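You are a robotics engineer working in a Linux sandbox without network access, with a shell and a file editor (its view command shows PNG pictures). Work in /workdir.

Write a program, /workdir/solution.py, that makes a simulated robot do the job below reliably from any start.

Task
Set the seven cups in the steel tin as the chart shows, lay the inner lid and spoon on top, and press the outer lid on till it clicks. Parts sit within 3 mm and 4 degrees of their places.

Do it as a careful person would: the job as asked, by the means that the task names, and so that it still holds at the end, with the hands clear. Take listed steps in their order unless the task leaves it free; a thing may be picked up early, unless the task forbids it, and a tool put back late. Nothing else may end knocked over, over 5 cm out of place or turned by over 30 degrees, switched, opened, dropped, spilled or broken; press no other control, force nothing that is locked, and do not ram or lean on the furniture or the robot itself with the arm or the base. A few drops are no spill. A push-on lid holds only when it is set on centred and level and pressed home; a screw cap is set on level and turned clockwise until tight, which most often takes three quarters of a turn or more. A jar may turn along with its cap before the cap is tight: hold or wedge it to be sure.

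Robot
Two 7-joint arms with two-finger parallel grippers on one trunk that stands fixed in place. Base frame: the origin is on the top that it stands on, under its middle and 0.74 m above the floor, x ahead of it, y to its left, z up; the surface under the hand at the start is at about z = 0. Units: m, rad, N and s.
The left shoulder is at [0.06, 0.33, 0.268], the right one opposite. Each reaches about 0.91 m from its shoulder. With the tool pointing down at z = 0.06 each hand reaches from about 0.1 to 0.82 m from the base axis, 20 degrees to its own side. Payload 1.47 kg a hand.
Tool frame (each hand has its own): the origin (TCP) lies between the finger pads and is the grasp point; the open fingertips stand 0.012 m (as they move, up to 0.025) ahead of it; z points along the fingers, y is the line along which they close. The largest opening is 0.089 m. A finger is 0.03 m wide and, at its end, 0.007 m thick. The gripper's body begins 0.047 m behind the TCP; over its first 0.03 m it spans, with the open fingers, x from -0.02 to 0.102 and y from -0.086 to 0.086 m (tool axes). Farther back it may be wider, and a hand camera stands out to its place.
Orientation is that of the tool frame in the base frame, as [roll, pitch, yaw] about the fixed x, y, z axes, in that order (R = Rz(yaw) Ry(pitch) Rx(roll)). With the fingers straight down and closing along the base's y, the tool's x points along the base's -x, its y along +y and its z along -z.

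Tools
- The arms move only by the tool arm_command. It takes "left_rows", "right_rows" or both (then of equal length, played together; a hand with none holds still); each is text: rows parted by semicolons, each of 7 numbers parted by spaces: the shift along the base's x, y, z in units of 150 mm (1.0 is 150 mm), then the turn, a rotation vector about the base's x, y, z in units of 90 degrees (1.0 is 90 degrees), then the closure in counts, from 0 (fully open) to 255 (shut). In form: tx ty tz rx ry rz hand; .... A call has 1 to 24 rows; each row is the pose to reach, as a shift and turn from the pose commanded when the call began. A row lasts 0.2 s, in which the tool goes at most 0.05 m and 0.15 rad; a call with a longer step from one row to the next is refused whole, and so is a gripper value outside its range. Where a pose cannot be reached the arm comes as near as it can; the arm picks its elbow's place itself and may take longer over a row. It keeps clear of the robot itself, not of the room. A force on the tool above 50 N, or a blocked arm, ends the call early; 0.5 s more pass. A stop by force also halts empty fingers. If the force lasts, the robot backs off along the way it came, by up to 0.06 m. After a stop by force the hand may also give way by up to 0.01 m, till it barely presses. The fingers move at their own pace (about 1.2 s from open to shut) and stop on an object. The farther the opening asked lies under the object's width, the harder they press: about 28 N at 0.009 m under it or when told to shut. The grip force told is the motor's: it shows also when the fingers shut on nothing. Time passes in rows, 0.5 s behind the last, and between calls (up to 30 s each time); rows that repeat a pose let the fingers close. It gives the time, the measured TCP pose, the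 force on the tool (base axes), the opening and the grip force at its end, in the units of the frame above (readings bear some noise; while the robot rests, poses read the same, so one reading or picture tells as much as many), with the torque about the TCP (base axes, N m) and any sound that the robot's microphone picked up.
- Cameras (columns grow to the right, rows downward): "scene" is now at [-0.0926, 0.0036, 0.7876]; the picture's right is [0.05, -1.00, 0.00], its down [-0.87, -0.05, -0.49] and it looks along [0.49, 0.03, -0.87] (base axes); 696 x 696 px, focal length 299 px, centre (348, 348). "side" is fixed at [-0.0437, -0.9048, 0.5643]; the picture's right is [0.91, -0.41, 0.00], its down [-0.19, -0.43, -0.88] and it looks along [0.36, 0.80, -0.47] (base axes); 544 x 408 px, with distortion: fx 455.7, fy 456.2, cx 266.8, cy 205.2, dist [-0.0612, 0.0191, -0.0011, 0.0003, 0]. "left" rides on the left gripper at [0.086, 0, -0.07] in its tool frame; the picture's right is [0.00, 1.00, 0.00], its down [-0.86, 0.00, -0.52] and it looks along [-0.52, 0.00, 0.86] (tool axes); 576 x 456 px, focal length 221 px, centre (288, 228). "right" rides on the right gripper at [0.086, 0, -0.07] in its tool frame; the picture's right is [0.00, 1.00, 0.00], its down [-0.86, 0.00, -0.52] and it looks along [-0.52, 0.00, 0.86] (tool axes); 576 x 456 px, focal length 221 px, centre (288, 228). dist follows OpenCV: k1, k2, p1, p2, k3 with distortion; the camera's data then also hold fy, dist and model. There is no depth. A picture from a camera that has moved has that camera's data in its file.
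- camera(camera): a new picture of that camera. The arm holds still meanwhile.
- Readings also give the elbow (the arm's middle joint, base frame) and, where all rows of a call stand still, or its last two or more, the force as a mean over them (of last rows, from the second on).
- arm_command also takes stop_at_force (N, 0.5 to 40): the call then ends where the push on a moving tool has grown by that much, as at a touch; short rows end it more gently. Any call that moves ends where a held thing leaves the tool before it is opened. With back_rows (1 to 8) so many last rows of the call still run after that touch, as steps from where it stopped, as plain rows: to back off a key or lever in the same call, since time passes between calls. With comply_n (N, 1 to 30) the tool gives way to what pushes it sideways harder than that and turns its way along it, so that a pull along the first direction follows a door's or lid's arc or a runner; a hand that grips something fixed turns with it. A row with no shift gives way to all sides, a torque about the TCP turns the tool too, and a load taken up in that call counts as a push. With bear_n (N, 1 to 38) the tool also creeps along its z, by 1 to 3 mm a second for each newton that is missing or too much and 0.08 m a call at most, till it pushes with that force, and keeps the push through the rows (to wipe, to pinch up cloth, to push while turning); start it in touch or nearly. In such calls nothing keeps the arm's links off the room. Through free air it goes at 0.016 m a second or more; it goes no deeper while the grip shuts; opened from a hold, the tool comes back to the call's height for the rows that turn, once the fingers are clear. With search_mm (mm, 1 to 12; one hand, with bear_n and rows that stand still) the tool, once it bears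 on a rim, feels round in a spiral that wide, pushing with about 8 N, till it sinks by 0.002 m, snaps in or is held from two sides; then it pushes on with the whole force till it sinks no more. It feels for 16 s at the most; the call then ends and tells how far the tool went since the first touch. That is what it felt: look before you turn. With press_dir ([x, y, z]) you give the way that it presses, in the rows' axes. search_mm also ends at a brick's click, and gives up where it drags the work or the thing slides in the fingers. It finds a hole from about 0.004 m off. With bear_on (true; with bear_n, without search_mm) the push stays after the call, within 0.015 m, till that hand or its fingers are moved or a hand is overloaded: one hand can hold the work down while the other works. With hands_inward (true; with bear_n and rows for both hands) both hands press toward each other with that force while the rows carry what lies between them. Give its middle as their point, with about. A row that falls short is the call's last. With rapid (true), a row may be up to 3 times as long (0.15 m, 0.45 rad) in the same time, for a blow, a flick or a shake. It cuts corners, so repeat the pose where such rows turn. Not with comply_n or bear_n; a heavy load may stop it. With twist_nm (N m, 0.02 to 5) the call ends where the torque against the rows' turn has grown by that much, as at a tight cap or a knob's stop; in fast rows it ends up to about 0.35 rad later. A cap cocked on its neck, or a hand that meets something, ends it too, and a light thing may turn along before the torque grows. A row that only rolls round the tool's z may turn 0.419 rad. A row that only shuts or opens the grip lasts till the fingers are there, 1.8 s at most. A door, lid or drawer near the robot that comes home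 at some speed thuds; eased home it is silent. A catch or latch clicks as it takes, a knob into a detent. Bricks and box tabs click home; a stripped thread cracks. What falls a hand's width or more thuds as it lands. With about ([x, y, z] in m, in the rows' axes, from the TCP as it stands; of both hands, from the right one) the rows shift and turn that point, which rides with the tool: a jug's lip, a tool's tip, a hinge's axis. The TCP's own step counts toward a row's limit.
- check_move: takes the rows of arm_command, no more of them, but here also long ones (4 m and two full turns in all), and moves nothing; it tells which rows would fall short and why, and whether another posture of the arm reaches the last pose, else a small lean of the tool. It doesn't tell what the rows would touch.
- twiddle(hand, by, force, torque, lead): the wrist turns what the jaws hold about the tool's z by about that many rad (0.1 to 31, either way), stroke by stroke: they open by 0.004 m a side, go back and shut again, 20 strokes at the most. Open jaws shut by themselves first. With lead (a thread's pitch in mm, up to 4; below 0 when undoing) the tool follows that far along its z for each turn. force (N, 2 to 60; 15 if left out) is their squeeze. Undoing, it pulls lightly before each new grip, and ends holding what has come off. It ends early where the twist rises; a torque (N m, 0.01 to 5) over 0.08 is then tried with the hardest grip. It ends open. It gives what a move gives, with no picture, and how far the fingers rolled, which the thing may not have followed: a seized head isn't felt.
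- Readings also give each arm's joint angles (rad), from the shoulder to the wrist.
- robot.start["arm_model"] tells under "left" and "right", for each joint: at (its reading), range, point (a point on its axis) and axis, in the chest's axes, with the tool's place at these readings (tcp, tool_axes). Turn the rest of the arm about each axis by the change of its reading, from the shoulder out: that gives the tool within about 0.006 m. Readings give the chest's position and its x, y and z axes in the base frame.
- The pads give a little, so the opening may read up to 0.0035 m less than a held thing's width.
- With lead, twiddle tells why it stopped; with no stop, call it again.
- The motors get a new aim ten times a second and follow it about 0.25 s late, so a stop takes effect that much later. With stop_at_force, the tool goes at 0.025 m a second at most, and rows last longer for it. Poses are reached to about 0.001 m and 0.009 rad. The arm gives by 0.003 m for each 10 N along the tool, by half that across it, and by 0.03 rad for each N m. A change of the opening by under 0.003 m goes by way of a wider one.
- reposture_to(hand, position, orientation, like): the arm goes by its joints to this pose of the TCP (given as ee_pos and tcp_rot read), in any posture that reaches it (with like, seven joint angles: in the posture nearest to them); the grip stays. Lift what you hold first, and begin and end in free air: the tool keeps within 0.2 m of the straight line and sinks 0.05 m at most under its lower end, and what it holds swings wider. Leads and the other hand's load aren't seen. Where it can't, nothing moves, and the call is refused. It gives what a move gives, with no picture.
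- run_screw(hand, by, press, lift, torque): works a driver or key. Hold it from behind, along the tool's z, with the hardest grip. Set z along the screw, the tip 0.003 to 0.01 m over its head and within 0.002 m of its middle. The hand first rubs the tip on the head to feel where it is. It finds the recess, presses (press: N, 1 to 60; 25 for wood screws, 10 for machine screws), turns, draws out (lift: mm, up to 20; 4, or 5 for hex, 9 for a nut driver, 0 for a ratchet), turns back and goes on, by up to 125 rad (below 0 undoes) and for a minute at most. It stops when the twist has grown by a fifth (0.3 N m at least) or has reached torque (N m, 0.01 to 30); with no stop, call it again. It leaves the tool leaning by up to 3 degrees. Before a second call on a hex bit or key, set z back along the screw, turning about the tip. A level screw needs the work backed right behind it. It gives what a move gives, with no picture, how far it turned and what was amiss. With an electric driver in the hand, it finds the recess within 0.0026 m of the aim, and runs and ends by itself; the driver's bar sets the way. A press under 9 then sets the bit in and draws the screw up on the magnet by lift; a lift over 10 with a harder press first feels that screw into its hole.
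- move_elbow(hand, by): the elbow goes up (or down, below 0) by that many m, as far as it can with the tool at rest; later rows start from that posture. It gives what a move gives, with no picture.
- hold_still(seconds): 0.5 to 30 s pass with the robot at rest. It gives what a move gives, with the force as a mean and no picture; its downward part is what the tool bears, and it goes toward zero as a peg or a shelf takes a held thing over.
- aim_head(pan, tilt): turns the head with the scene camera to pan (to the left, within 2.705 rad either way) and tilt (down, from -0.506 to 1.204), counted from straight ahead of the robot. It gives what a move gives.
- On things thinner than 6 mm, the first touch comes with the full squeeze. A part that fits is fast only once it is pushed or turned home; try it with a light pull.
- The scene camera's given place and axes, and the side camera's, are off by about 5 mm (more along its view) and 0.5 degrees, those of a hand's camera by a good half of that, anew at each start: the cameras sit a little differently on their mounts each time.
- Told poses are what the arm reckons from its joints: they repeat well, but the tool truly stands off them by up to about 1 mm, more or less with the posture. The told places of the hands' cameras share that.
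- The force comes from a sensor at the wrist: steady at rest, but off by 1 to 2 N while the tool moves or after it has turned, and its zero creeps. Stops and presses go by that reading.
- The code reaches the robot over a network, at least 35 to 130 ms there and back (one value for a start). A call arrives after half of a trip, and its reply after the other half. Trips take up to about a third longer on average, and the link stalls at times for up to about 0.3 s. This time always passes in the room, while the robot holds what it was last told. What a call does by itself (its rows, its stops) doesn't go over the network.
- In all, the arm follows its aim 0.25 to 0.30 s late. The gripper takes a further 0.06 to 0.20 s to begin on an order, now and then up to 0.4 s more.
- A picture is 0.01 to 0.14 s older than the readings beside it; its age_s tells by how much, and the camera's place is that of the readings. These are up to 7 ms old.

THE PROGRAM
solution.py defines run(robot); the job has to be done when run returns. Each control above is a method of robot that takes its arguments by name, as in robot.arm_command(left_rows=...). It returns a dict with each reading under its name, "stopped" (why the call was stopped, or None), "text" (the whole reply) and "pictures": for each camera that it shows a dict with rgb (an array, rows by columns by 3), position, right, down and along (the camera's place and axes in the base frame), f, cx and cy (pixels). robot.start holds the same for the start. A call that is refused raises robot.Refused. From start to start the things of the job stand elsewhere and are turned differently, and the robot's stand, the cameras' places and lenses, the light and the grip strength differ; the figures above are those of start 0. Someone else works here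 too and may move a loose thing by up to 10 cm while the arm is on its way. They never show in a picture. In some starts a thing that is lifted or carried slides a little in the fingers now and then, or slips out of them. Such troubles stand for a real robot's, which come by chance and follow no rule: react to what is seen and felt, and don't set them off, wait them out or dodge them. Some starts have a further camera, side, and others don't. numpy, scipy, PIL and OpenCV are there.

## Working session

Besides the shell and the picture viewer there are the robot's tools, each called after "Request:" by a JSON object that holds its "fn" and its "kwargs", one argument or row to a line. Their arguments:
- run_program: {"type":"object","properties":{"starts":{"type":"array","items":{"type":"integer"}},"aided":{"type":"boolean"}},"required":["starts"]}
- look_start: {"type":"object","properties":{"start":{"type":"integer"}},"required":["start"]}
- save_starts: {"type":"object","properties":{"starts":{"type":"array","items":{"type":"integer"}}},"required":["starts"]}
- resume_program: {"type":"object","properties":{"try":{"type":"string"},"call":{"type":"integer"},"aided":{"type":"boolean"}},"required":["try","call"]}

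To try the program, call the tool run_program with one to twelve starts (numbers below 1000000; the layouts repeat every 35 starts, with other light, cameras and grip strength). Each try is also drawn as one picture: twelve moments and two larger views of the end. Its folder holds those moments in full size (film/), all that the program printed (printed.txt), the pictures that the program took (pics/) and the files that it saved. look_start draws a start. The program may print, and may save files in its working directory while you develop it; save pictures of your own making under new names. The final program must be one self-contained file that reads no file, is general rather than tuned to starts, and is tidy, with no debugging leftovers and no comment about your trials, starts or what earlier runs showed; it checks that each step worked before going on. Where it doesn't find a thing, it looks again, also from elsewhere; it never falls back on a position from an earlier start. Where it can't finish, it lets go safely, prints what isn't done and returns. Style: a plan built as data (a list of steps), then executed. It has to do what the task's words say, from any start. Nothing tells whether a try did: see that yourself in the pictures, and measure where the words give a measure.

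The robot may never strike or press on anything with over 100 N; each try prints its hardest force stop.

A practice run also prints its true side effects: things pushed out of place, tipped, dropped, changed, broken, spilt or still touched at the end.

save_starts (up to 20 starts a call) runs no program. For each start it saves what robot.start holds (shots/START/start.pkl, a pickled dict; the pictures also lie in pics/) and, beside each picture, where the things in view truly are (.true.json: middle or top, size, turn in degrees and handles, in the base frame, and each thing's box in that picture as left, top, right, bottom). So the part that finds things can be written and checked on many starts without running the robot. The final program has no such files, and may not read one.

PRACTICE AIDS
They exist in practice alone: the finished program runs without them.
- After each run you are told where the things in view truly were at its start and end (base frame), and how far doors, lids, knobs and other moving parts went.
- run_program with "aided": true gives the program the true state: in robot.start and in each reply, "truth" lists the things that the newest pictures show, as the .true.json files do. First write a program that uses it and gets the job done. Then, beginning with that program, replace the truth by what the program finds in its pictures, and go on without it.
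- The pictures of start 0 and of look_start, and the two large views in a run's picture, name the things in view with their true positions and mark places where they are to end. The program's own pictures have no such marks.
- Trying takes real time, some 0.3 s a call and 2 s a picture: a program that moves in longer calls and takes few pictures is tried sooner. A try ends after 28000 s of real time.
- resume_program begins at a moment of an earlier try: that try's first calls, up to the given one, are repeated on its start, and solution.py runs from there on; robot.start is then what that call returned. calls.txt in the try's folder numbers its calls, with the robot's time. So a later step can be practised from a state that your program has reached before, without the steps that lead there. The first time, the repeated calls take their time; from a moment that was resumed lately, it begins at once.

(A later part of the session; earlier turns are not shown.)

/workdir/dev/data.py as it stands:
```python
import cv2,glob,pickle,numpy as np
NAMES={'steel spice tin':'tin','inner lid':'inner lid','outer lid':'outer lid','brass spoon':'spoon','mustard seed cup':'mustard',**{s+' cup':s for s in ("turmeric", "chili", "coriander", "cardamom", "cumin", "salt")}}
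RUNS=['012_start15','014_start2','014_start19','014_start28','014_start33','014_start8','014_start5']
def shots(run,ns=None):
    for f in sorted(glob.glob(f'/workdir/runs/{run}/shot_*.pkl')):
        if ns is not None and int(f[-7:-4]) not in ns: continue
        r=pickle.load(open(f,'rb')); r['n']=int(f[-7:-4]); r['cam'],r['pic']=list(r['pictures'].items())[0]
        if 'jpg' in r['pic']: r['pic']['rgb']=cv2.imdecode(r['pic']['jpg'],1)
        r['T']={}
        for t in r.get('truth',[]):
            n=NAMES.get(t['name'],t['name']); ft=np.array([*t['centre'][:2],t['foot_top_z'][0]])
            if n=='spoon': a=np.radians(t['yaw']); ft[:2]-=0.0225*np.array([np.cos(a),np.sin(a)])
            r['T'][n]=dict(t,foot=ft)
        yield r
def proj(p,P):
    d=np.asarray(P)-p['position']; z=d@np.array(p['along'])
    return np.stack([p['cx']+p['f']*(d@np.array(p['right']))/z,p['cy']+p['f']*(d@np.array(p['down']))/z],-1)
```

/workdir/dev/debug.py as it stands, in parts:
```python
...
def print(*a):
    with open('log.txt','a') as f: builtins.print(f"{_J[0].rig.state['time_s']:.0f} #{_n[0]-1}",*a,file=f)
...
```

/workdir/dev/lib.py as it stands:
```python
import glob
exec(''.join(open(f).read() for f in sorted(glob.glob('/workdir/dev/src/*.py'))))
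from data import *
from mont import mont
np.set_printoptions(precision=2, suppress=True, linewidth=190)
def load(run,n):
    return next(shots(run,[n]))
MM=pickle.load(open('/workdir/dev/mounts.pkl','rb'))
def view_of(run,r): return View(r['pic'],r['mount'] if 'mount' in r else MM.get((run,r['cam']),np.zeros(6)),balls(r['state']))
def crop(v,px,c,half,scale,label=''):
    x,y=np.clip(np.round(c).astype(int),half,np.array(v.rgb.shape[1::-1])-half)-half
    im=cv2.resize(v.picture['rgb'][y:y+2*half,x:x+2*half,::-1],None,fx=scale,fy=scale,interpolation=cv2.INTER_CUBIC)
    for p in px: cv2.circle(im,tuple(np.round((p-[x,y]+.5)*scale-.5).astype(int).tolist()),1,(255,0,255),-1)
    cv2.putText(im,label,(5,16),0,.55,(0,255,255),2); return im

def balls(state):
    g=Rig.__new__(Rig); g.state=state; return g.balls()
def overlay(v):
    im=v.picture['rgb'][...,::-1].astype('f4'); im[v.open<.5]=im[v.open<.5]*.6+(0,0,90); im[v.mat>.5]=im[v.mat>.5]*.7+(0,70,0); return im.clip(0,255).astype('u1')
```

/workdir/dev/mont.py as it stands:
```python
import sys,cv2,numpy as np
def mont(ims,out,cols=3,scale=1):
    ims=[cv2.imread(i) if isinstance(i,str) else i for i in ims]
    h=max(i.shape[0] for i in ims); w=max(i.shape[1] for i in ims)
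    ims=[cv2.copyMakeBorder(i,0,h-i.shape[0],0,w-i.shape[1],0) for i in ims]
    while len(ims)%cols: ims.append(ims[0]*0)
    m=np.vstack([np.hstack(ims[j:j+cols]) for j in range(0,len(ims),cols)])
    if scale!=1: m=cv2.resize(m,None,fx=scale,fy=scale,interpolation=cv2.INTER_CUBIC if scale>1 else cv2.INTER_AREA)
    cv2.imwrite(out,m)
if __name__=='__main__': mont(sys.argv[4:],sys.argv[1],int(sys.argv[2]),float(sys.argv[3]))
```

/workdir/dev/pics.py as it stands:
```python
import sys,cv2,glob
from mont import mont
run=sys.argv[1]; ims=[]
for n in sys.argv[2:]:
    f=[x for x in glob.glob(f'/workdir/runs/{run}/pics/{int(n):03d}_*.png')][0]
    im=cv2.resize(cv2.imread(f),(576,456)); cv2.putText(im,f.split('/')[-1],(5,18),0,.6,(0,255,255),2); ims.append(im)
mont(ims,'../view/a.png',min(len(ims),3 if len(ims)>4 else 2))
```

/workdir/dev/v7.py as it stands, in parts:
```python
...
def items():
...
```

```bash
cd /workdir/dev; sed -n 1,244p src/3_vision.py
```

```text
# ---------------------------------------------------------------- seeing

GRID = 0.0025
TABLE = np.stack(np.meshgrid(np.arange(-0.3, 1.0, GRID), np.arange(-0.9, 0.9, GRID), indexing="ij"), -1)
RIM_WIDTH = 0.0015
MOUNT_SPREAD = np.repeat([0.003, 0.005], 3)
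# Logarithms of a colour over the mat's: the mean, red less green, green less blue.
SPICE_TINTS = {"turmeric": (-0.04, 0.69, 1.1), "chili": (-0.36, 1.3, 0.32), "coriander": (0.23, 0.53, 0.44),
               "mustard": (-0.77, 0.48, 0.03), "cardamom": (0.04, 0.21, 0.63), "cumin": (-0.22, 0.67, 0.34),
               "salt": (0.78, 0.37, 0.04)}
CHART_TINTS = {"turmeric": (0.13, 0.70, 1.1), "chili": (-0.18, 1.3, 0.18), "coriander": (0.49, 0.53, 0.42),
               "mustard": (-0.51, 0.53, 0.04), "cardamom": (0.23, 0.22, 0.68), "cumin": (-0.05, 0.70, 0.39),
               "salt": (0.82, 0.39, 0.03)}
STEEL_TINT = (-0.15, 0.31, 0.01)


def disc(middle, inner, outer):
    """Points on a level ring."""
    return middle + lifted(np.linspace(inner, outer, 8)[:, None, None] * unit(np.arange(24) * np.pi / 12), 0)


class View:
    """A picture and its camera. The mount shifts and turns the camera in its own axes."""

    def __init__(self, picture, mount, robot_balls):
        self.picture = picture
        self.centre = np.array([picture["cx"], picture["cy"]]) - 0.5
        self.set_mount(mount)
        self.rgb = picture["rgb"].astype(np.float32)
        self.open = self.not_behind(*robot_balls)
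        red, green, blue = np.moveaxis(cv2.GaussianBlur(self.rgb, (0, 0), 0.7), -1, 0)
        redness = 2 * red / (green + blue + 1)
        cool = (green > 28) & (blue > 0.75 * green) & (self.open > 0)
        usual = np.median(np.append(redness[cool & (redness < 0.8)], 0.65))
        self.mat = (cool & (redness < 1.28 * usual)).astype(np.float32)
        self.mat_colour = np.array(cv2.mean(self.rgb, self.mat.astype(np.uint8))[:3])

    def set_mount(self, mount):
        axes = np.array([self.picture[name] for name in ("right", "down", "along")]).T
        self.position = self.picture["position"] + axes @ mount[:3]
        self.axes = axes @ Rotation.from_rotvec(mount[3:]).as_matrix()

    def turned(self, rotation, about):
        """The same picture, as though the camera and all that it shows had been turned about a point."""
        view = copy(self)
        view.position, view.axes = about + rotation @ (self.position - about), rotation @ self.axes
        return view

    def rays(self, pixels):
        return lifted((pixels - self.centre) / self.picture["f"], 1) @ self.axes.T

    def points(self, pixels, z):
        """Where the rays through these pixels come to the height z."""
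        rays = self.rays(pixels)
        return self.position + rays * (z - self.position[2]) / rays[..., 2:]

    def pixels(self, points):
        local = (points - self.position) @ self.axes
        return self.centre + self.picture["f"] * local[..., :2] / np.maximum(local[..., 2:], 1e-3)

    def pixel_size(self, point):
        return np.linalg.norm(point - self.position) / self.picture["f"]

    def doubt(self, point):
        """How far off a thing may be that is found there."""
        return 0.02 * np.linalg.norm(point - self.position)

    def not_behind(self, middles, radii):
        """1 at the pixels that look past these balls, and not too flatly at the table."""
        height, width = self.rgb.shape[:2]
        rays = self.rays(np.stack(np.meshgrid(np.arange(1.5, width, 4), np.arange(1.5, height, 4)), -1))
        rays /= np.linalg.norm(rays, axis=-1, keepdims=True)
        middles = middles - self.position
        tangents = (middles**2).sum(1) - radii**2
        hidden = (rays @ middles[tangents > 0.001].T > np.sqrt(tangents[tangents > 0.001])).any(-1)
        free = (~hidden & (rays[..., 2] < -0.42)).astype(np.float32)
        return cv2.resize(free, (width, height), interpolation=cv2.INTER_NEAREST)

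    def sample(self, image, points, outside=cv2.BORDER_CONSTANT):
        """The image at a table (rows by columns) of points."""
        pixels = np.clip(self.pixels(points), -9, 9999).astype(np.float32)
        return cv2.remap(image, pixels, None, cv2.INTER_LINEAR, borderMode=outside)

    def from_above(self, z):
        """Where on the table's grid the view is open, and where it shows mat, for things at the height z."""
        return np.moveaxis(self.sample(np.dstack([self.open, self.mat]), lifted(TABLE, z)), -1, 0)

    def tints(self, points):
        red, green, blue = np.moveaxis(np.log((self.sample(self.rgb, points) + 10) / (self.mat_colour + 10)), -1, 0)
        return np.stack([(red + green + blue) / 3, np.minimum(red - green, 1.3), np.minimum(green - blue, 1.1)], -1)

    def shows_mat_at(self, middle, radius):
        return self.sample(self.mat, disc(middle, 0.002, radius)).mean() > 0.5


# -- finding the parts anywhere in a view

@dataclass
class Sighting:
    part: str
    foot: np.ndarray
    score: float
    yaw: float = 0.0


def band_mean(image, inner, outer):
    n = int(outer / GRID) + 1
    radii = np.hypot(*np.mgrid[-n:n + 1, -n:n + 1]) * GRID
    band = ((radii >= inner) & (radii < outer)).astype(np.float32)
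    return cv2.filter2D(image, -1, band / band.sum(), borderType=cv2.BORDER_CONSTANT)


def find_discs(view, shape):
    """(score, middle) of the round things of this shape that have mat around them."""
    seen, mat = view.from_above(shape.rim)
    score, r = 1, shape.edge
    for inner, outer, wanted in ((0, r - 0.008, seen - mat), (r - 0.008, r - 0.002, seen - mat),
                                 (r + 0.003, r + 0.008, mat)):
        share = band_mean(seen, inner, outer)
        score = score * band_mean(wanted, inner, outer) / np.maximum(share, 0.65)
    score = cv2.GaussianBlur(score, (0, 0), 0.7)
    peaks = (score > 0.6) & (score == maximum_filter(score, int(2 * r / GRID)))
    return [(value, lifted(xy, shape.rim)) for value, xy in zip(score[peaks], TABLE[peaks])]


def spice_misfit(tints, usual):
    """How far each tint is from each spice's usual one."""
    return np.linalg.norm((tints[..., None, :] - [usual[spice] for spice in SPICES]) * (0.5, 1, 1), axis=-1)


def cup_spice(view, middle, expected=None):
    """The spice whose colour shows there, or None. A close call goes to the expected one."""
    misfits = spice_misfit(np.median(view.tints(disc(middle, 0.003, 0.015)), axis=(0, 1)), SPICE_TINTS)
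    misfits -= [0.06 * (spice == expected) for spice in SPICES]
    return SPICES[misfits.argmin()] if misfits.min() < 0.33 else None


def is_even(view, middle):
    """Whether it is evenly bright there, as salt is and the side of a toppled cup is not."""
    return np.ptp(np.percentile(view.tints(disc(middle, 0.003, 0.02))[..., 0], (10, 90))) < 0.3


def has_black_knob(view, middle):
    """Whether the disc that shows there is plain steel with the outer lid's knob on it."""
    lid = SHAPES["outer lid"]
    middle = view.points(view.pixels(middle), lid.rim)
    knob = view.tints(disc(lifted(middle[:2], lid.top), 0.002, 0.024))
    around = view.tints(disc(middle, 0.04, 0.075))
    plain = np.percentile(around[..., 2], 85) < 0.3
    return plain and np.percentile(knob[..., 0], 15) < np.median(around[..., 0]) - 0.42


def patches(mask, least, most):
    """The places on the table's grid of each patch in the mask whose area is in this range."""
    closed = cv2.morphologyEx(mask.astype(np.uint8), cv2.MORPH_CLOSE, np.ones((3, 3)))
    _, labels, stats, _ = cv2.connectedComponentsWithStats(closed)
    areas = stats[:, cv2.CC_STAT_AREA] * GRID**2
    return [TABLE[labels == label] for label in np.flatnonzero((least < areas) & (areas < most))]


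def find_spoon(view, z):
    """Sightings of yellow things of the spoon's size that lie at the height z. Glare may whiten the handle."""
    red, green, blue = np.moveaxis(view.sample(view.rgb * view.open[..., None], lifted(TABLE, z + 0.009)), -1, 0)
    brass = (red > 1.6 * blue + 5) & (green > 1.25 * blue) & (red > green)
    for xy in patches(brass, 0.0005, 0.0017) + patches(brass | (red > 200), 0.0005, 0.0017):
        axis = np.linalg.svd(xy - xy.mean(0), full_matrices=False)[2][0]
        axis *= np.sign((((xy - xy.mean(0)) @ axis)**3).sum())
        along = (xy - xy.mean(0)) @ axis
        bowl = lifted(xy.mean(0) + axis * (along.min() + 0.012), z + 0.009)
        on_mat = view.sample(view.mat, disc(bowl, 0.02, 0.028)).mean() > 0.4
        yellow = np.median(view.tints(disc(bowl, 0.002, 0.009))[..., 2]) > 0.7
        if 0.057 < np.ptp(along) < 0.088 and yellow and (on_mat or z > 0):
            yield Sighting("spoon", lifted(bowl[:2], z), 1, np.arctan2(axis[1], axis[0]))


def find_parts(view):
    """Sightings of all the parts that stand on the mat, the surest first."""
    sightings = list(find_spoon(view, 0))
    for score, middle in find_discs(view, CUP):
        spice = cup_spice(view, middle)
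        if spice and (spice != "salt" or is_even(view, middle)):
            sightings.append(Sighting(spice, middle * (1, 1, 0), score))
    for part in ("tin", "inner lid", "outer lid"):
        sightings += [Sighting(part, middle * (1, 1, 0), score) for score, middle in find_discs(view, SHAPES[part])
                      if view.sample(view.open, disc(middle, 0, 0.015)).all()
                      and has_black_knob(view, middle) == (part == "outer lid")]
    return sorted(sightings, key=lambda sighting: -sighting.score)


def find_in_tin(view, part, tin, z):
    """Sightings of a part that has come to lie in the tin with its foot at the height z."""
    if part == "spoon":
        return [spoon for spoon in find_spoon(view, z) if np.linalg.norm((spoon.foot - tin)[:2]) < 0.09]
    if part not in SPICES:
        return [Sighting(part, lifted(tin[:2], z), 1)] if part == "inner lid" else []
    feet = lifted(TABLE[np.linalg.norm(TABLE - tin[:2], axis=-1) < 0.064], z)
    marks = disc(np.array([0, 0, CUP.rim]), 0.008, 0.024).reshape(-1, 3)
    misfits = spice_misfit(view.tints(feet[:, None] + marks), SPICE_TINTS)[..., SPICES.index(part)]
    return [Sighting(part, feet[np.minimum(misfits, 0.4).mean(1).argmin()], 1)]


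def find_strays(view, feet):
    """The places of things on the mat that are no known part, and no larger than a cup."""
    seen, mat = view.from_above(CUP.top)
    stray, pixels = seen - mat > 0.5, view.pixels(lifted(TABLE, CUP.top))
    for part, foot in feet.items():
        off_middle = view.points(pixels, foot[2] + SHAPES[part].rim)[..., :2] - foot[:2]
        stray &= np.linalg.norm(off_middle, axis=-1) > SHAPES[part].radius + view.doubt(foot)
    for xy in patches(cv2.morphologyEx(stray.astype(np.uint8), cv2.MORPH_OPEN, np.ones((4, 4))), 0.0007, 0.0045):
        foot = lifted(xy.mean(0), 0)
        if np.ptp(xy, axis=0).max() < 0.085 and view.sample(view.mat, disc(foot, 0.05, 0.07)).mean() > 0.25:
            yield foot


# -- the back of the table

def bare_mat(views):
    """The places on the table at which any of the views looks steeply at the mat."""
    bare = np.zeros(TABLE.shape[:2], bool)
    for view in views:
        steep = np.linalg.norm(TABLE - view.position[:2], axis=-1) < 1.5 * view.position[2]
        bare |= steep & (view.from_above(0)[1] > 0.5)
    bare = cv2.morphologyEx(bare.astype(np.uint8), cv2.MORPH_OPEN, np.ones((3, 3)))
    _, labels, stats, _ = cv2.connectedComponentsWithStats(bare)
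    return TABLE[(bare > 0) & (stats[labels, cv2.CC_STAT_AREA] * GRID**2 > 0.01)]


def stand_on(a, b, views, bare):
    """The upright carton or the leaning board whose front edge shows from a to b."""
    back, half = np.arctan2(a[0] - b[0], b[1] - a[1]), np.linalg.norm(b - a) / 2
    face = lifted(np.linspace(a, b, 15)[None] + 0.012 * unit(back), 0.06)
    tints = np.vstack([view.tints(face)[view.sample(view.open, face) > 0.99] for view in views])
    if ((tints[:, 1] > 0.45) & (tints[:, 2] > 0.27)).sum() > 0.35 * len(tints):
        return Stand((a + b) / 2, back, 2 * half + 0.02, 0.275)
    # Mat shows behind a board's ends, so the edge may go on till there is mat right behind it.
    axes = unit(np.array([back, back + np.pi / 2]))
    behind, beside = axes @ (bare - (a + b) / 2).T
    beside = beside[np.abs(behind - 0.025) < 0.005]
    left, right = (max(side[side > 0].min(initial=half + 0.06), half) + 0.02 for side in (beside, -beside))
    return Stand((a + b) / 2 + (left - right) / 2 * axes[1], back, left + right, 0.275, BOARD_LEAN)
```

```bash
cd /workdir/dev; sed -n 320,600p src/3_vision.py
```

```text
def find_rim(view, part, guess, radius, reach, stretch):
    """The level circle within reach of the guess whose radius is off by stretch at most."""
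    angles, step = np.linspace(0, 2 * np.pi, 96, endpoint=False), 0.00025
    rays, span = unit(angles), 1.5 * reach + stretch + 0.003
    radii = np.arange(max(radius - span, 0.004), radius + span, step)
    edges = rim_edges(view, guess, radii, angles, part)
    votes = maximum_filter1d(edges / (edges + 10), 3, axis=0)
    if part not in SPICES or salt_on_mat(part, guess):  # the outermost edge has the mat beside it
        beside = (radii + 3 * view.pixel_size(guess))[:, None, None] * rays
        votes *= 0.4 + view.sample(view.mat, guess + lifted(beside, 0))
    shifts = np.array(list(product(np.arange(-reach, reach + 1e-6, 0.00075), repeat=2)))
    sizes = radius + np.arange(-stretch, stretch + 1e-6, 0.0005)
    along = shifts @ rays.T
    ends = along + np.sqrt(np.clip(sizes[:, None, None]**2 - (shifts**2).sum(1)[:, None] + along**2, 0, None))
    rows = np.clip(((ends - radii[0]) / step).round().astype(int), 0, len(radii) - 1)
    size, shift = np.unravel_index(votes[rows, np.arange(len(rays))].sum(-1).argmax(), rows.shape[:2])
    circle = np.r_[guess[:2] + shifts[shift], sizes[size]]

    def errors(circle):
        return np.r_[np.linalg.norm(points - circle[:2], axis=1) - circle[2], 0.3 * (circle[2] - radius)] * 1000

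    for window in (0.0016, 0.001):
        radii = circle[2] + np.arange(-40, 41) * 0.0001
        near = np.abs(radii - circle[2]) < window
        edges = rim_edges(view, lifted(circle[:2], guess[2]), radii, angles, part)[near]
        peaks = edges.argmax(0)
        good = (edges.max(0) > 4) & (peaks > 0) & (peaks < len(edges) - 1)
        points = circle[:2] + (radii[near][peaks, None] * rays)[good]
        circle = least_squares(errors, circle, loss="cauchy", f_scale=0.3, x_scale=0.001).x
    points = points[np.abs(errors(circle)[:-1]) < 0.6]
    middle = lifted(circle[:2], guess[2])
    in_view = view.sample(view.open, middle + lifted(circle[2] * rays[None], 0)).sum()
    return Rim(middle, circle[2], len(points) / max(in_view, len(rays) / 2), view.pixels(lifted(points, guess[2])))


def fit_held(view, part, guess):
    """(foot, share of the rim that shows) of a round part in the fingers, which may have slid any way."""
    shape = SHAPES[part]

    def fit(rise):
        rim = find_rim(view, part, guess + (0, 0, shape.rim + rise), shape.edge, 0.011, 0.1 * shape.edge)
        return rim.share, rim.middle - (0, 0, shape.rim), (view.position - rim.middle) * (1 - shape.edge / rim.radius)

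    share, foot, nearer = fit(0)
    if np.linalg.norm(foot - guess) < 0.0015 and np.linalg.norm(nearer) < 0.0035:
        return foot, share
    share, foot, nearer = max(map(fit, (0, 0.01, -0.01)), key=lambda found: found[0])
    return foot + nearer, share


def find_knob(view, guess):
    """(foot, share of the outline that shows or is lost in glare) of the inner lid, by the top of its knob."""
    grey = cv2.GaussianBlur(view.rgb.mean(2), (0, 0), 0.6)
    slopes = np.hypot(*np.gradient(grey))
    feet = guess + lifted(np.array(list(product(np.arange(-0.015, 0.015, 0.0005), repeat=2))), 0)
    rays, top = unit(np.arange(32) * np.pi / 16), SHAPES["inner lid"].top
    flat, *outline = (view.sample(slopes, feet[:, None] + lifted(radius * rays, top))
                      for radius in (0.007, 0.0098, 0.0106))
    votes = np.tanh((np.maximum(*outline) - flat) / 4)
    best = votes.sum(1).argmax()
    in_glare = view.sample(grey, feet[best] + lifted(0.0102 * rays[None], top))[0] > 235
    return feet[best], ((votes[best] > 0.3) | in_glare).mean()


def fit_toppled(view, guess):
    """(foot, direction of the axis, share of the ends' edges that shows) of a cup on its side, seen from above."""
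    angles, steps = np.linspace(-0.9, 0.9, 12), np.arange(-0.024, 0.024, 0.002)
    arc = CUP.radius * np.c_[0 * angles, np.sin(angles), 1 + np.cos(angles)]
    tries = np.array(list(product(steps, steps, np.radians(np.arange(0, 180, 5)))))
    feet = guess + lifted(tries[:, :2], 0)
    turns = Rotation.from_euler("z", tries[:, 2:]).as_matrix().swapaxes(1, 2)
    inside, outside = (view.sample(view.rgb.min(2), feet[:, None] + np.vstack([arc + shift, arc - shift]) @ turns)
                       for shift in ((0.0155, 0, 0), (0.02, 0, 0)))
    votes = np.tanh((inside - outside) / 60)
    best = votes.sum(1).argmax()
    return feet[best], tries[best, 2], (votes[best] > 0.2).mean()


def shows_mouth(view, spice, middle, axes):
    """Whether a cup that lies along the tool's x turns its spice, and not its foot, to the camera."""
    face = middle + disc(np.array([0, 0, CUP.top / 2]), 0.003, 0.018)[..., ::-1] @ axes.T
    mouth = np.subtract(SPICE_TINTS[spice], (0.45, 0, 0))      # an upright face gets less light
    misfits = np.linalg.norm(np.median(view.tints(face), axis=(0, 1)) - [mouth, STEEL_TINT], axis=1)
    return misfits[0] < misfits[1]


def spoon_outline(towards):
    """Points (along, across, z) on the spoon's outline and their outward normals, seen from that direction."""
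    angles = np.array([a for a in np.arange(0.5, 5.9, 0.15) if np.cos(a - towards) < 0.2])
    outline = [(*0.0135 * unit(a), 0.013, *unit(a)) for a in angles]
    outline += [(x, side * (0.0028 + 0.05 * x), 0.0157 - 0.233 * x, 0, side)
                for x, side in product(np.arange(0.022, 0.058, 0.003), (-1, 1))]
    outline += [(SPOON_LENGTH, y, 0.002, 1, 0) for y in np.linspace(-0.004, 0.004, 8)]
    return np.array(outline)[:, :3], lifted(np.array(outline)[:, 3:], 0)


def fit_spoon(view, foot, yaw, height_known):
    """(foot, yaw, share of the outline that shows) of the spoon near this guess."""
    contrast = view.rgb @ np.float32([0.5, 0.5, -1] if foot[2] > 0.02 else [1, 0, -0.5])    # with steel or mat
    sight = (view.position - foot) / (view.position - foot)[2]
    points, normals = spoon_outline(np.arctan2(sight[1], sight[0]) - yaw)
    steps = np.arange(-3, 4)
    tries = np.array(list(product(steps, steps, steps, [0] if height_known else steps[1:-1])))

    def refined(foot, yaw, sizes):
        for size in sizes:
            feet = foot + size * (lifted(tries[:, :2], 0) + 1.2 * tries[:, 3:] * sight)
            yaws = yaw + size * tries[:, 2] / 0.04
            turns = Rotation.from_euler("z", yaws[:, None]).as_matrix().swapaxes(1, 2)
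            inside, outside = (view.sample(contrast, feet[:, None] + (points + out * normals) @ turns)
                               for out in np.array([-1, 1]) * max(size, 0.0009))
            votes = np.tanh((inside - outside) / 60)
            best = votes.sum(1).argmax()
            foot, yaw = feet[best], yaws[best]
        return foot, yaw, votes[best]

    # Glare can whiten the handle and lead the coarse steps astray, so the fine ones also run alone.
    fits = [refined(foot, yaw, (*coarse, 0.0008, 0.0004, 0.0002)) for coarse in ((), (0.003, 0.0015))]
    foot, yaw, votes = max(fits, key=lambda fit: fit[2].sum())
    return foot, yaw, (votes > 0.2).mean()


def fit_mount(views, rims):
    """The camera's mount that puts the tin's rim, seen from all round, on one circle; its middle; the misfit."""
    def errors(x):
        misses = [x[:6] / MOUNT_SPREAD]
        for view, rim in zip(views, rims):
            view.set_mount(x[:6])
            points = view.points(rim.pixels, rim.middle[2])[:, :2]
            misses.append((np.linalg.norm(points - x[6:], axis=1) - SHAPES["tin"].edge) / 0.0008)
        return np.concatenate(misses)

    start = np.r_[np.zeros(6), np.mean([rim.middle[:2] for rim in rims], 0)]
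    limits = np.r_[4 * MOUNT_SPREAD, np.inf, np.inf]
    x = least_squares(errors, start, bounds=(-limits, limits), loss="soft_l1", x_scale=0.001).x
    return x[:6], x[6:], np.abs(errors(x)).mean()
```

```bash
cd /workdir/dev; ls ../runs/053_start1038/pics | grep png | tr '\n' ' ' | cut -c1-900; echo; ls ../runs/053_start1036/pics | grep png | tail -62 | tr '\n' ' '; echo;  ls ../runs/053_start1043/pics | grep png | tail -75 | tr '\n' ' '
```

```text
000_left.png 000_right.png 000_scene.png 000_side.png 007_scene.png 015_left.png 025_right.png 027_scene.png 034_left.png 038_left.png 043_left.png 048_left.png 062_right.png 067_right.png 072_right.png 077_right.png 079_scene.png 087_right.png 091_right.png 103_right.png 105_scene.png 109_right.png 114_right.png 127_left.png 131_left.png 136_left.png 140_left.png 156_right.png 162_right.png 164_scene.png 168_right.png 170_scene.png 174_right.png 176_scene.png 180_right.png 182_scene.png 191_left.png 193_scene.png 197_left.png 199_scene.png 203_left.png 205_scene.png 209_left.png 211_scene.png 220_right.png 222_scene.png 226_right.png 228_scene.png 232_right.png 234_scene.png 239_right.png 241_scene.png 250_left.png 252_scene.png 256_left.png 258_scene.png 262_left.png 264_scene.png 269_left.png 271_scene.png 281_right.png 283_scene.png 287_right.png 289_scene.png 293_right.png 295_scene

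513_left.png 517_left.png 521_left.png 528_left.png 532_left.png 539_left.png 553_right.png 557_right.png 561_right.png 565_right.png 573_right.png 575_scene.png 579_right.png 583_right.png 594_left.png 598_left.png 610_right.png 612_scene.png 616_right.png 618_scene.png 622_right.png 624_scene.png 628_right.png 630_scene.png 639_left.png 641_scene.png 645_left.png 647_scene.png 651_left.png 653_scene.png 657_left.png 659_scene.png 668_right.png 670_scene.png 674_right.png 676_scene.png 680_right.png 682_scene.png 687_right.png 689_scene.png 698_left.png 700_scene.png 704_left.png 706_scene.png 711_left.png 713_scene.png 723_right.png 725_scene.png 729_right.png 731_scene.png 735_right.png 737_scene.png 741_right.png 743_scene.png 752_left.png 754_scene.png 758_left.png 760_scene.png 764_left.png 766_scene.png 770_left.png 772_scene.png 
561_left.png 566_left.png 572_left.png 576_left.png 580_left.png 584_left.png 590_left.png 594_left.png 602_left.png 608_left.png 611_left.png 613_scene.png 620_left.png 624_left.png 638_left.png 645_left.png 649_left.png 653_left.png 661_left.png 663_scene.png 669_left.png 673_left.png 677_left.png 683_left.png 686_left.png 690_left.png 697_left.png 700_left.png 702_scene.png 706_left.png 710_left.png 724_right.png 728_right.png 732_right.png 734_scene.png 739_right.png 753_right.png 757_right.png 771_right.png 784_left.png 788_left.png 792_left.png 798_left.png 802_left.png 810_left.png 813_left.png 815_scene.png 819_left.png 823_left.png 838_right.png 842_right.png 856_right.png 869_left.png 873_left.png 877_left.png 883_left.png 887_left.png 894_left.png 896_left.png 898_scene.png 902_left.png 906_left.png 921_right.png 925_right.png 938_right.png 952_left.png 956_left.png 960_left.png 966_left.png 970_left.png 977_left.png 979_left.png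 981_scene.png 985_left.png 989_left.png 
```

```bash
cd /workdir/dev; ./py pics.py 053_start1038 103 109 114 127; cp ../view/a.png ../view/b.png; ./py pics.py 053_start1036 573 575 579 594;  cp ../view/a.png ../view/c.png; ./py pics.py 053_start1043 697 700 706 739 810 813
```

```text
(no output)
```

View /workdir/view/b.png

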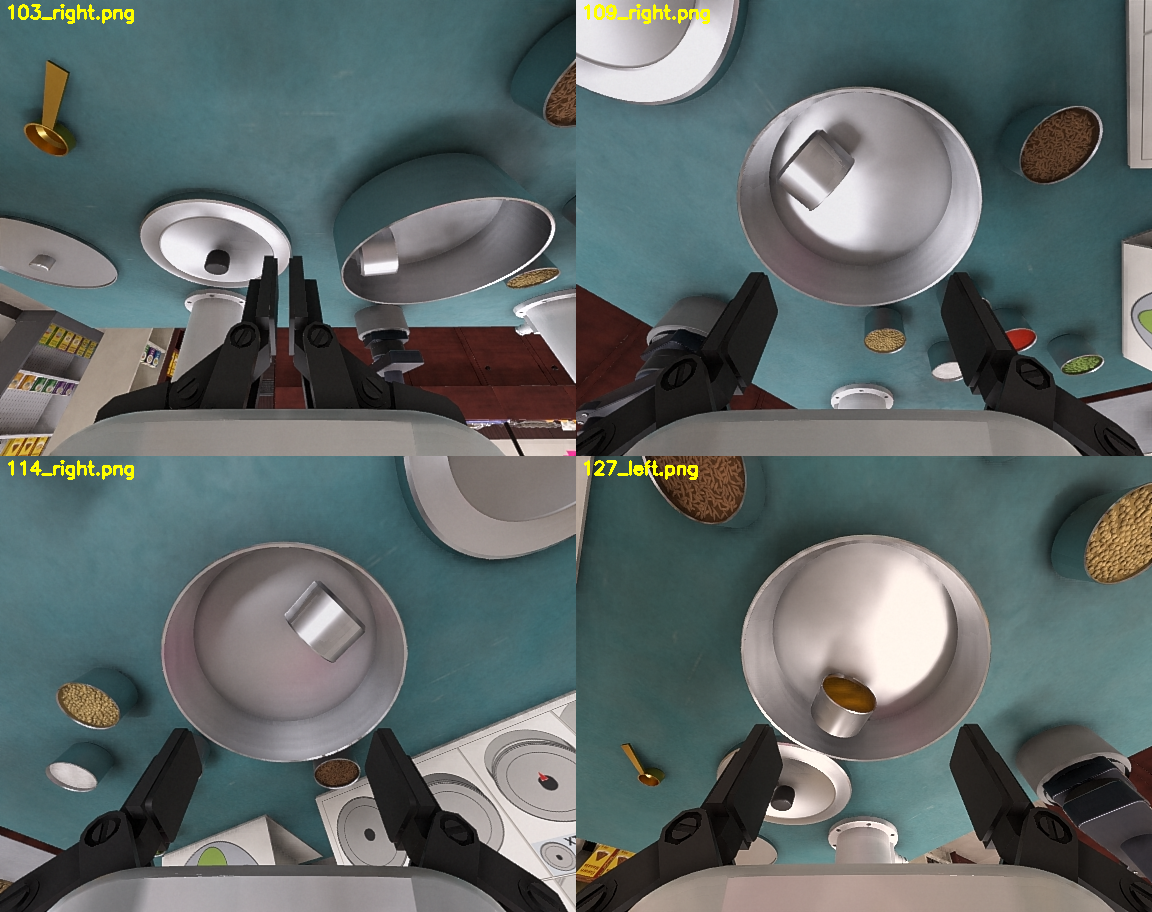

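View /workdir/view/c.png

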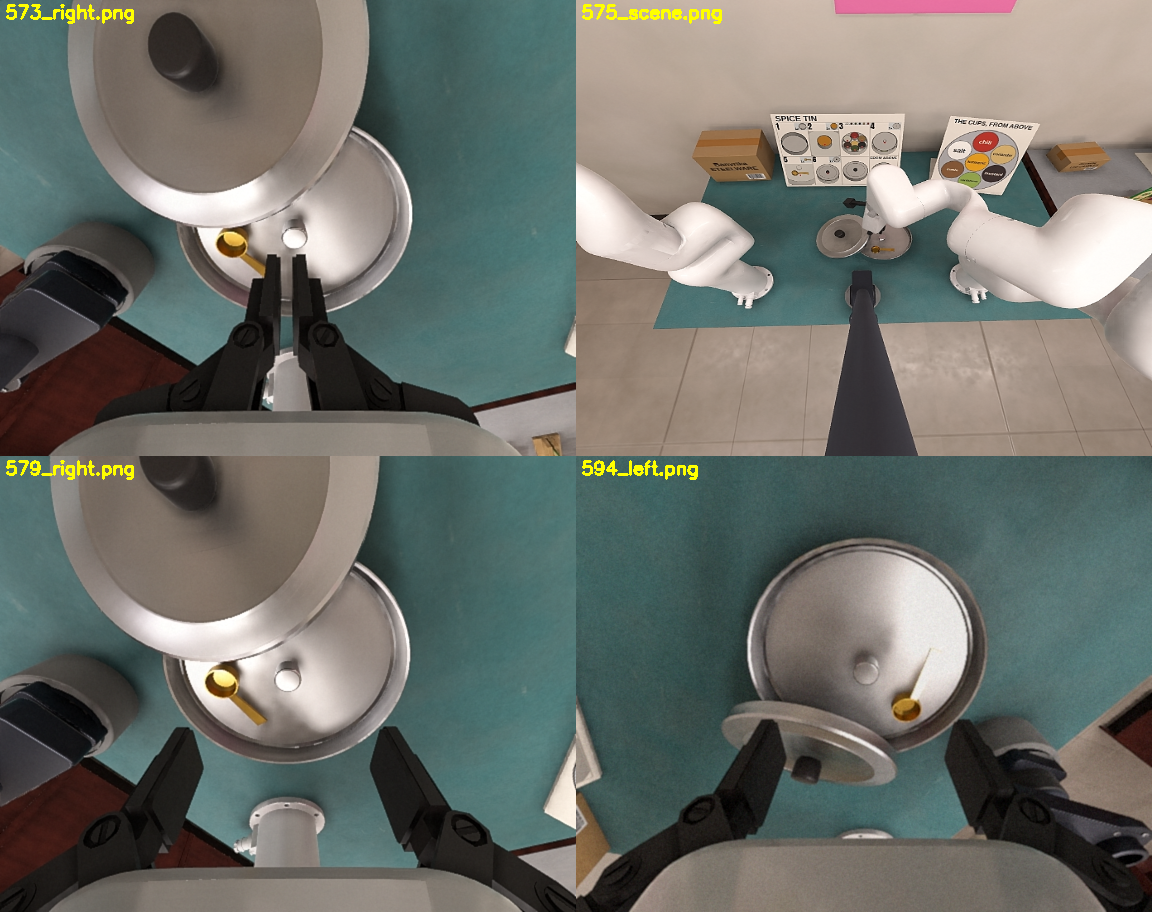

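View /workdir/view/a.png

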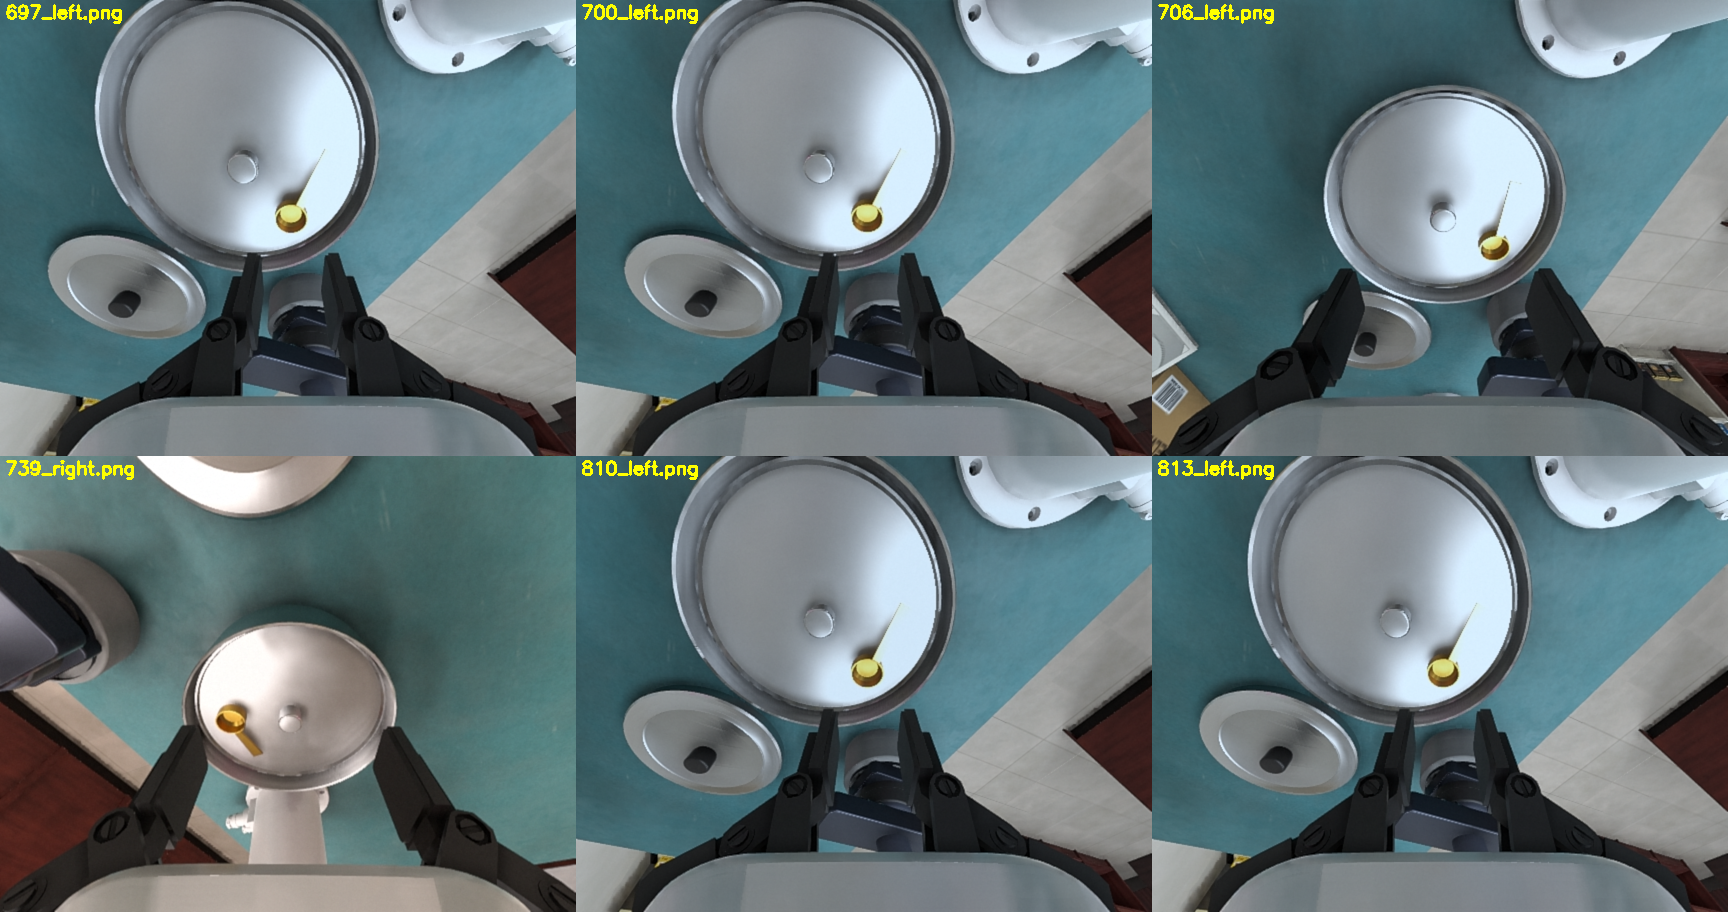

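```bash
cd /workdir/dev; cat > slips.py <<'E'
import glob,re,os,pickle,numpy as np,collections
from data import NAMES
C=collections.Counter(); nr=0; ns=0; rows=[]
for d in sorted(glob.glob('../runs/*_start*')):
    if not os.path.exists(d+'/log.txt') or not os.path.exists(d+'/shot_060.pkl') and 'Not done' not in open(d+'/log.txt').read(): continue
    nr+=1; L=open(d+'/log.txt').read().splitlines(); had=False
    for l in L:
        m=re.match(r'(\d+) #(\d+) (?:lay|close) (.*?): .*(left the tool|slipped out)',l)
        if not m: continue
        had=True; n=int(m[2]); part=m[3]; found=None; tin=None
        for k in range(n+1,n+6):
            f=f'{d}/shot_{k:03d}.pkl'
            if not os.path.exists(f): break
            for t in pickle.load(open(f,'rb')).get('truth',[]):
                nm=NAMES.get(t['name'])
                if nm==part and not found: found=t
                if nm=='tin' and not tin: tin=t
            if found and tin: break
        if not found or not tin: C[part if 'lid' in part or part=='spoon' else 'cup','unseen']+=1; continue
        r=np.linalg.norm(np.subtract(found['centre'],tin['centre'])[:2]); z=found['foot_top_z'][0]
        kind=part if 'lid' in part or part=='spoon' else 'cup'
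        st=('tilt' if found['tilt']>3 else 'level','in' if r<.09 else 'near' if r<.2 else 'far','high' if z>.008 else 'low')
        C[(kind,*st)]+=1
        if found['tilt']>3 or (z>.008): print(os.path.basename(d),n,part,'r %.3f z %.3f tilt %s'%(r,z,found['tilt']))
    ns+=had
print(nr,ns); [print(k,v) for k,v in sorted(C.items())]
E
./py slips.py; cat ../runs/04[078]_*/printed.txt ../runs/053*/printed.txt | grep -i "left the tool\|slipped" | sed 's/stopped in row [0-9]* ([a-z]* hand)//; s/; the comm.*//' | awk -F: '{print $1}' | sort | uniq -c
```

```text
046_start236 153 spoon r 0.209 z 0.000 tilt 180
046_start237 100 spoon r 0.089 z 0.042 tilt 22
050_start250 108 spoon r 0.169 z 0.000 tilt 180
129 20
('cup', 'level', 'far', 'low') 19
('cup', 'level', 'in', 'low') 2
('cup', 'level', 'near', 'low') 9
('inner lid', 'level', 'far', 'low') 2
('outer lid', 'level', 'far', 'low') 2
('spoon', 'level', 'far', 'low') 1
('spoon', 'tilt', 'far', 'low') 1
('spoon', 'tilt', 'in', 'high') 1
('spoon', 'tilt', 'near', 'low') 1
      2 close outer lid
      3 lay cardamom
      3 lay chili
      8 lay coriander
      4 lay cumin
      3 lay inner lid
      6 lay mustard
      1 lay salt
      2 lay spoon
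      4 lay turmeric
```

```bash
cd /workdir/runs; for b in $(ls | sed 's/_start.*//' | uniq); do n=0; s=0; t=0; l=""; for d in ${b}_start*; do f=$d/log.txt; [ -f $f ] || f=$d/printed.txt; c=$(grep -ci "left the tool\|slipped out" $f); k=$(wc -l < $d/calls.txt); [ $k -gt 200 ] && n=$((n+1)); [ $c -gt 0 ] && { s=$((s+1)); t=$((t+c)); x=${d#*start}; l="$l $x(L$((x%35)):$c)"; }; done; [ $n -gt 2 ] && echo "$b runs $n with slips $s total $t $l"; done
```

```text
012 runs 5 with slips 1 total 2  15(L15:2)
014 runs 6 with slips 0 total 0 
017 runs 4 with slips 1 total 1  43(L8:1)
020 runs 8 with slips 3 total 5  140(L0:1) 143(L3:3) 54(L19:1)
026 runs 12 with slips 4 total 8  148(L8:1) 149(L9:4) 154(L14:1) 156(L16:2)
027 runs 12 with slips 4 total 6  159(L19:3) 160(L20:1) 161(L21:1) 165(L25:1)
028 runs 11 with slips 4 total 11  170(L30:1) 172(L32:4) 174(L34:3) 178(L3:3)
030 runs 12 with slips 5 total 8  170(L30:2) 184(L9:1) 186(L11:3) 187(L12:1) 188(L13:1)
033 runs 12 with slips 4 total 6  194(L19:1) 197(L22:2) 200(L25:1) 201(L26:2)
036 runs 12 with slips 4 total 7  203(L28:1) 206(L31:1) 207(L32:2) 210(L0:3)
039 runs 12 with slips 5 total 8  214(L4:2) 216(L6:3) 221(L11:1) 222(L12:1) 224(L14:1)
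040 runs 12 with slips 4 total 7  1001(L21:1) 1004(L24:1) 1006(L26:1) 1007(L27:4)
043 runs 3 with slips 2 total 2  230(L20:1) 231(L21:1)
044 runs 6 with slips 2 total 4  232(L22:2) 234(L24:2)
045 runs 4 with slips 3 total 7  236(L26:3) 237(L27:2) 239(L29:2)
046 runs 4 with slips 4 total 6  236(L26:2) 237(L27:1) 238(L28:2) 239(L29:1)
047 runs 12 with slips 4 total 9  1015(L0:1) 1016(L1:1) 1020(L5:3) 1022(L7:4)
048 runs 12 with slips 4 total 4  1025(L10:1) 1028(L13:1) 1034(L19:1) 1035(L20:1)
050 runs 4 with slips 2 total 4  250(L5:2) 264(L19:2)
052 runs 4 with slips 4 total 10  264(L19:2) 299(L19:1) 334(L19:6) 369(L19:1)
053 runs 12 with slips 7 total 16  1036(L21:2) 1038(L23:1) 1039(L24:3) 1040(L25:1) 1043(L28:3) 1044(L29:3) 1047(L32:3)grep: 003_start19/printed.txt: No such file or directory
bash: 003_start19/calls.txt: No such file or directory
bash: [: -gt: unary operator expected
bash: [: -gt: unary operator expected
grep: 015_start5/printed.txt: No such file or directory
bash: 015_start5/calls.txt: No such file or directory
bash: [: -gt: unary operator expected
bash: [: -gt: unary operator expected
```

```bash
cd /workdir/dev; ls -t | head -50 | tr '\n' ' '; echo; cat ../runs/053_start1036/pics/573_right.json; for f in $(ls -t harness*.py h_*.py 2>/dev/null | head -4); do echo "== $f"; head -c 1500 $f; done
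```

```text
slips.py final_053.py src_053 park_data.py mkpark.py harness_park.py parkroom.py st.py src x9.py down_eval2.py x8.py final_047.py down_eval.py score.py m1016.py src_047 tinfind.py x7.py x6.py show2.py salt_eval.py stray_eval.py src_040 pics.py src_039 glare_neg.py glare_eval.py t2.py x5.py mk_x5.py brief.py debug.py held_eval2.py src_036 slip_eval.py sp_yaw.py fin_eval.py judge.py x4.py st_eval2.py st_eval3.py st_plot.py src_033 st_eval.py t.py src_050_flip sp_collect.py x3.py held_sum.py 
{"position": [0.2658, 0.0213, 0.2109], "right": [0.8305, -0.5569, 0.001], "down": [-0.4781, -0.7123, 0.514], "along": [-0.2856, -0.4273, -0.8578], "f": 221.4, "cx": 288.0, "cy": 228.0, "age_s": 0.029}== harness_park.py

def run(robot):
    job=Job(robot); r=job.rig
    import glob
    up=np.radians(-44.6)
    d=pickle.load(open('/workdir/dev/park_state.pkl','rb')) if False else None
    job.up=up
    job.table.stands=[Stand(np.array(f),b,l,h,le) for f,b,l,h,le in STANDS]
    for p,f in FEET.items(): job.table.put(p,np.array(f),0.003)
    job.parked={'left'}
    def show(): builtins.print(round(r.state['time_s']),np.round(to_polar('right',r.pose('right')),2).tolist(),r.state['right_joint angles'],r.state['right_elbow'],r.state['stopped'])
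    oc=Rig.call
    def c(self,control,**a): oc(self,control,**a); builtins.print(control.__name__ if hasattr(control,'__name__') else '',end=' '); show()
    Rig.call=c
    show(); job.park('right'); 
```

```bash
cd /workdir/runs; awk '$4=="camera"{n++} {print $0, ($4=="camera"? n:"")}' 053_start1036/calls.txt | sed -n 508,545p | tr '\n' ';'; echo; grep -c camera 053_start1036/calls.txt; ls 053_start1036/pics | grep png | sed -n '5,200p' | grep -n "565\|573\|575"
```

```text
508 649.3 s check_move ;509 651.5 s arm_command ;510 652.6 s hold_still ;511 652.7 s camera 97;512 654.7 s arm_command ;513 655.7 s arm_command ;514 656.9 s hold_still ;515 657.0 s camera 98;516 660.2 s arm_command ;517 661.6 s arm_command ;518 662.7 s hold_still ;519 662.8 s camera 99;520 664.1 s arm_command ;521 665.7 s arm_command ;522 665.8 s check_move ;523 668.1 s arm_command ;524 669.4 s arm_command ;525 670.4 s arm_command ;526 671.5 s hold_still ;527 671.5 s camera 100;528 673.2 s hold_still ;529 673.3 s camera 101;530 674.1 s check_move ;531 675.4 s arm_command ;532 676.5 s hold_still ;533 676.6 s camera 102;534 676.7 s check_move ;535 679.7 s arm_command ;536 680.8 s hold_still ;537 680.9 s camera 103;538 681.0 s check_move ;539 686.4 s arm_command ;540 690.4 s arm_command ;541 691.9 s reposture_to ;542 691.9 s check_move ;543 692.8 s arm_command ;544 692.8 s check_move ;545 698.2 s arm_command ;
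151
99:565_right.png
100:573_right.png
101:575_scene.png
```

```bash
cd /workdir/dev; cat x9.py | head -70; echo ......; cat x7.py | head -60; echo ....; head -c 1200 mk_x5.py
```

```text
# ---- harness: let the spoon go on its way to the tin
_truth={}
_v2=Rig.view
def _v3(self,reply,camera):
    v=_v2(self,reply,camera); _truth.update(v.T); _last.pop('spoon',None); return v
Rig.view=_v3
ROUNDS=60; _drops=[0]; _lower=Job.lower; _rng=[None]
def _state(self):
    t=_truth['spoon']; d=_foot(t)-self.table.feet.get('tin',np.zeros(3))
    return f"tilt {t['tilt']} r {np.linalg.norm(d[:2])*1000:.0f} z {t['foot_top_z'][0]*1000:.0f} handle {np.degrees(wrap(np.radians(t['yaw'])-np.arctan2(d[1],d[0]))):.0f}"
def _lo(self,step,pose):
    if step.part!='spoon' or _drops[0]>=7: return _lower(self,step,pose)
    _drops[0]+=1; rig,hand=self.rig,self.hand
    _rng[0]=_rng[0] or np.random.default_rng(int(abs(self.table.feet['tin'][0])*1e6))
    path=self.route(hand,at_height(pose,CARRY_Z+step.hold)); k=int(_rng[0].integers(0,max(1,len(path)-4)))
    if k: rig.command(hand,path[:k])
    rig.opening[hand]=.05; rig.command(hand,path[k:k+6]); rig.look(hand); rig.look('scene')
    print('DROP',_drops[0],k,len(path),_state(self)); raise Setback('dropped')
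Job.lower=_lo
_tu=Job.take_up
def _t(self,part,foot,yaws,lean):
    before=_state(self); r=_tu(self,part,foot,yaws,lean)
    if r: print('TAKE',self.hand,lean,before,'width',self.rig.width(self.hand))
    return r
Job.take_up=_t
_rs=Job.right_spoon
def _r(self):
    try: _rs(self); print('PASS',_state(self))
    except Setback as s: print('RIGHTED',_state(self),s); raise
Job.right_spoon=_r
......

# ---- harness: the tin is believed to stand elsewhere (as if it had been moved)
_lift=Job.lift; _hit=set(); _pk=Job.pick; _final=[False]
def _p2(self,part,move): _final[0]=move.spot is None; return _pk(self,part,move)
Job.pick=_p2
def _l(self):
    _lift(self); p=self.load.part
    if _final[0] and p in ('turmeric','mustard','cardamom','inner lid','spoon','outer lid') and p not in _hit:
        _hit.add(p); rng=np.random.default_rng(int(abs(self.table.feet['tin'][0])*1e6))
        if rng.random()<.3 and p!='turmeric': return
        for _ in range(50):
            d=lifted(rng.uniform(.05,.1)*unit(rng.uniform(0,6.28)),0); new=self.table.feet['tin']+d
            if self.table.distance(new+(0,0,-.05),['tin',p,*self.packed])>.1 and .25<np.linalg.norm(new[:2]-BASES[self.hand])<.6: break
        else: return print('no room to shift')
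        for q in ['tin',*self.packed]: self.table.feet[q]=self.table.feet[q]+d
        print('SHIFT with',p,d*1000)
Job.lift=_l
....
from lib import *
import sys
run,n=sys.argv[1],int(sys.argv[2])
R=list(shots(run,[0,1,2,3,4,5,6,15])); V=[view_of(run,r) for r in R if r['where'] in('survey','_s')]
up,st=find_stands(V); r=load(run,n); M={}
for x in shots(run,range(16,n+1)): M[x['cam']]=x['mount'].tolist()
print(f'''
def setup(robot):
    J=Job(robot); J.up={up}; J.hand={r['cam']!r}
    J.table.stands=[Stand(np.array(f),*a) for f,*a in {[(s.foot.tolist(),float(s.back),float(s.length),float(s.height),float(s.lean)) for s in st]}]
    for k,m in {M}.items(): J.rig.mounts[k]=np.array(m)
    for k,f in { {k:f.tolist() for k,f in r['feet'].items()} }.items(): J.table.put(k,np.array(f),.002)
    J.table.spoon_yaw={[np.radians(x['T']['spoon']['yaw']) for x in R if 'spoon' in x['T']][0]}
    J.chart=['turmeric','chili','salt','cumin','cardamom','mustard','coriander']; J.overviews=[J.rig.look('scene')]*8
    J.packed=set({r['packed']}); plan=make_plan(J.chart); J.laid=[s for s in plan if s.part in J.packed]
    for h in BASES: J.rig.opening[h]=J.rig.width(h)
    return J,[s for s in plan if s.part not in J.packed]
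''')
```

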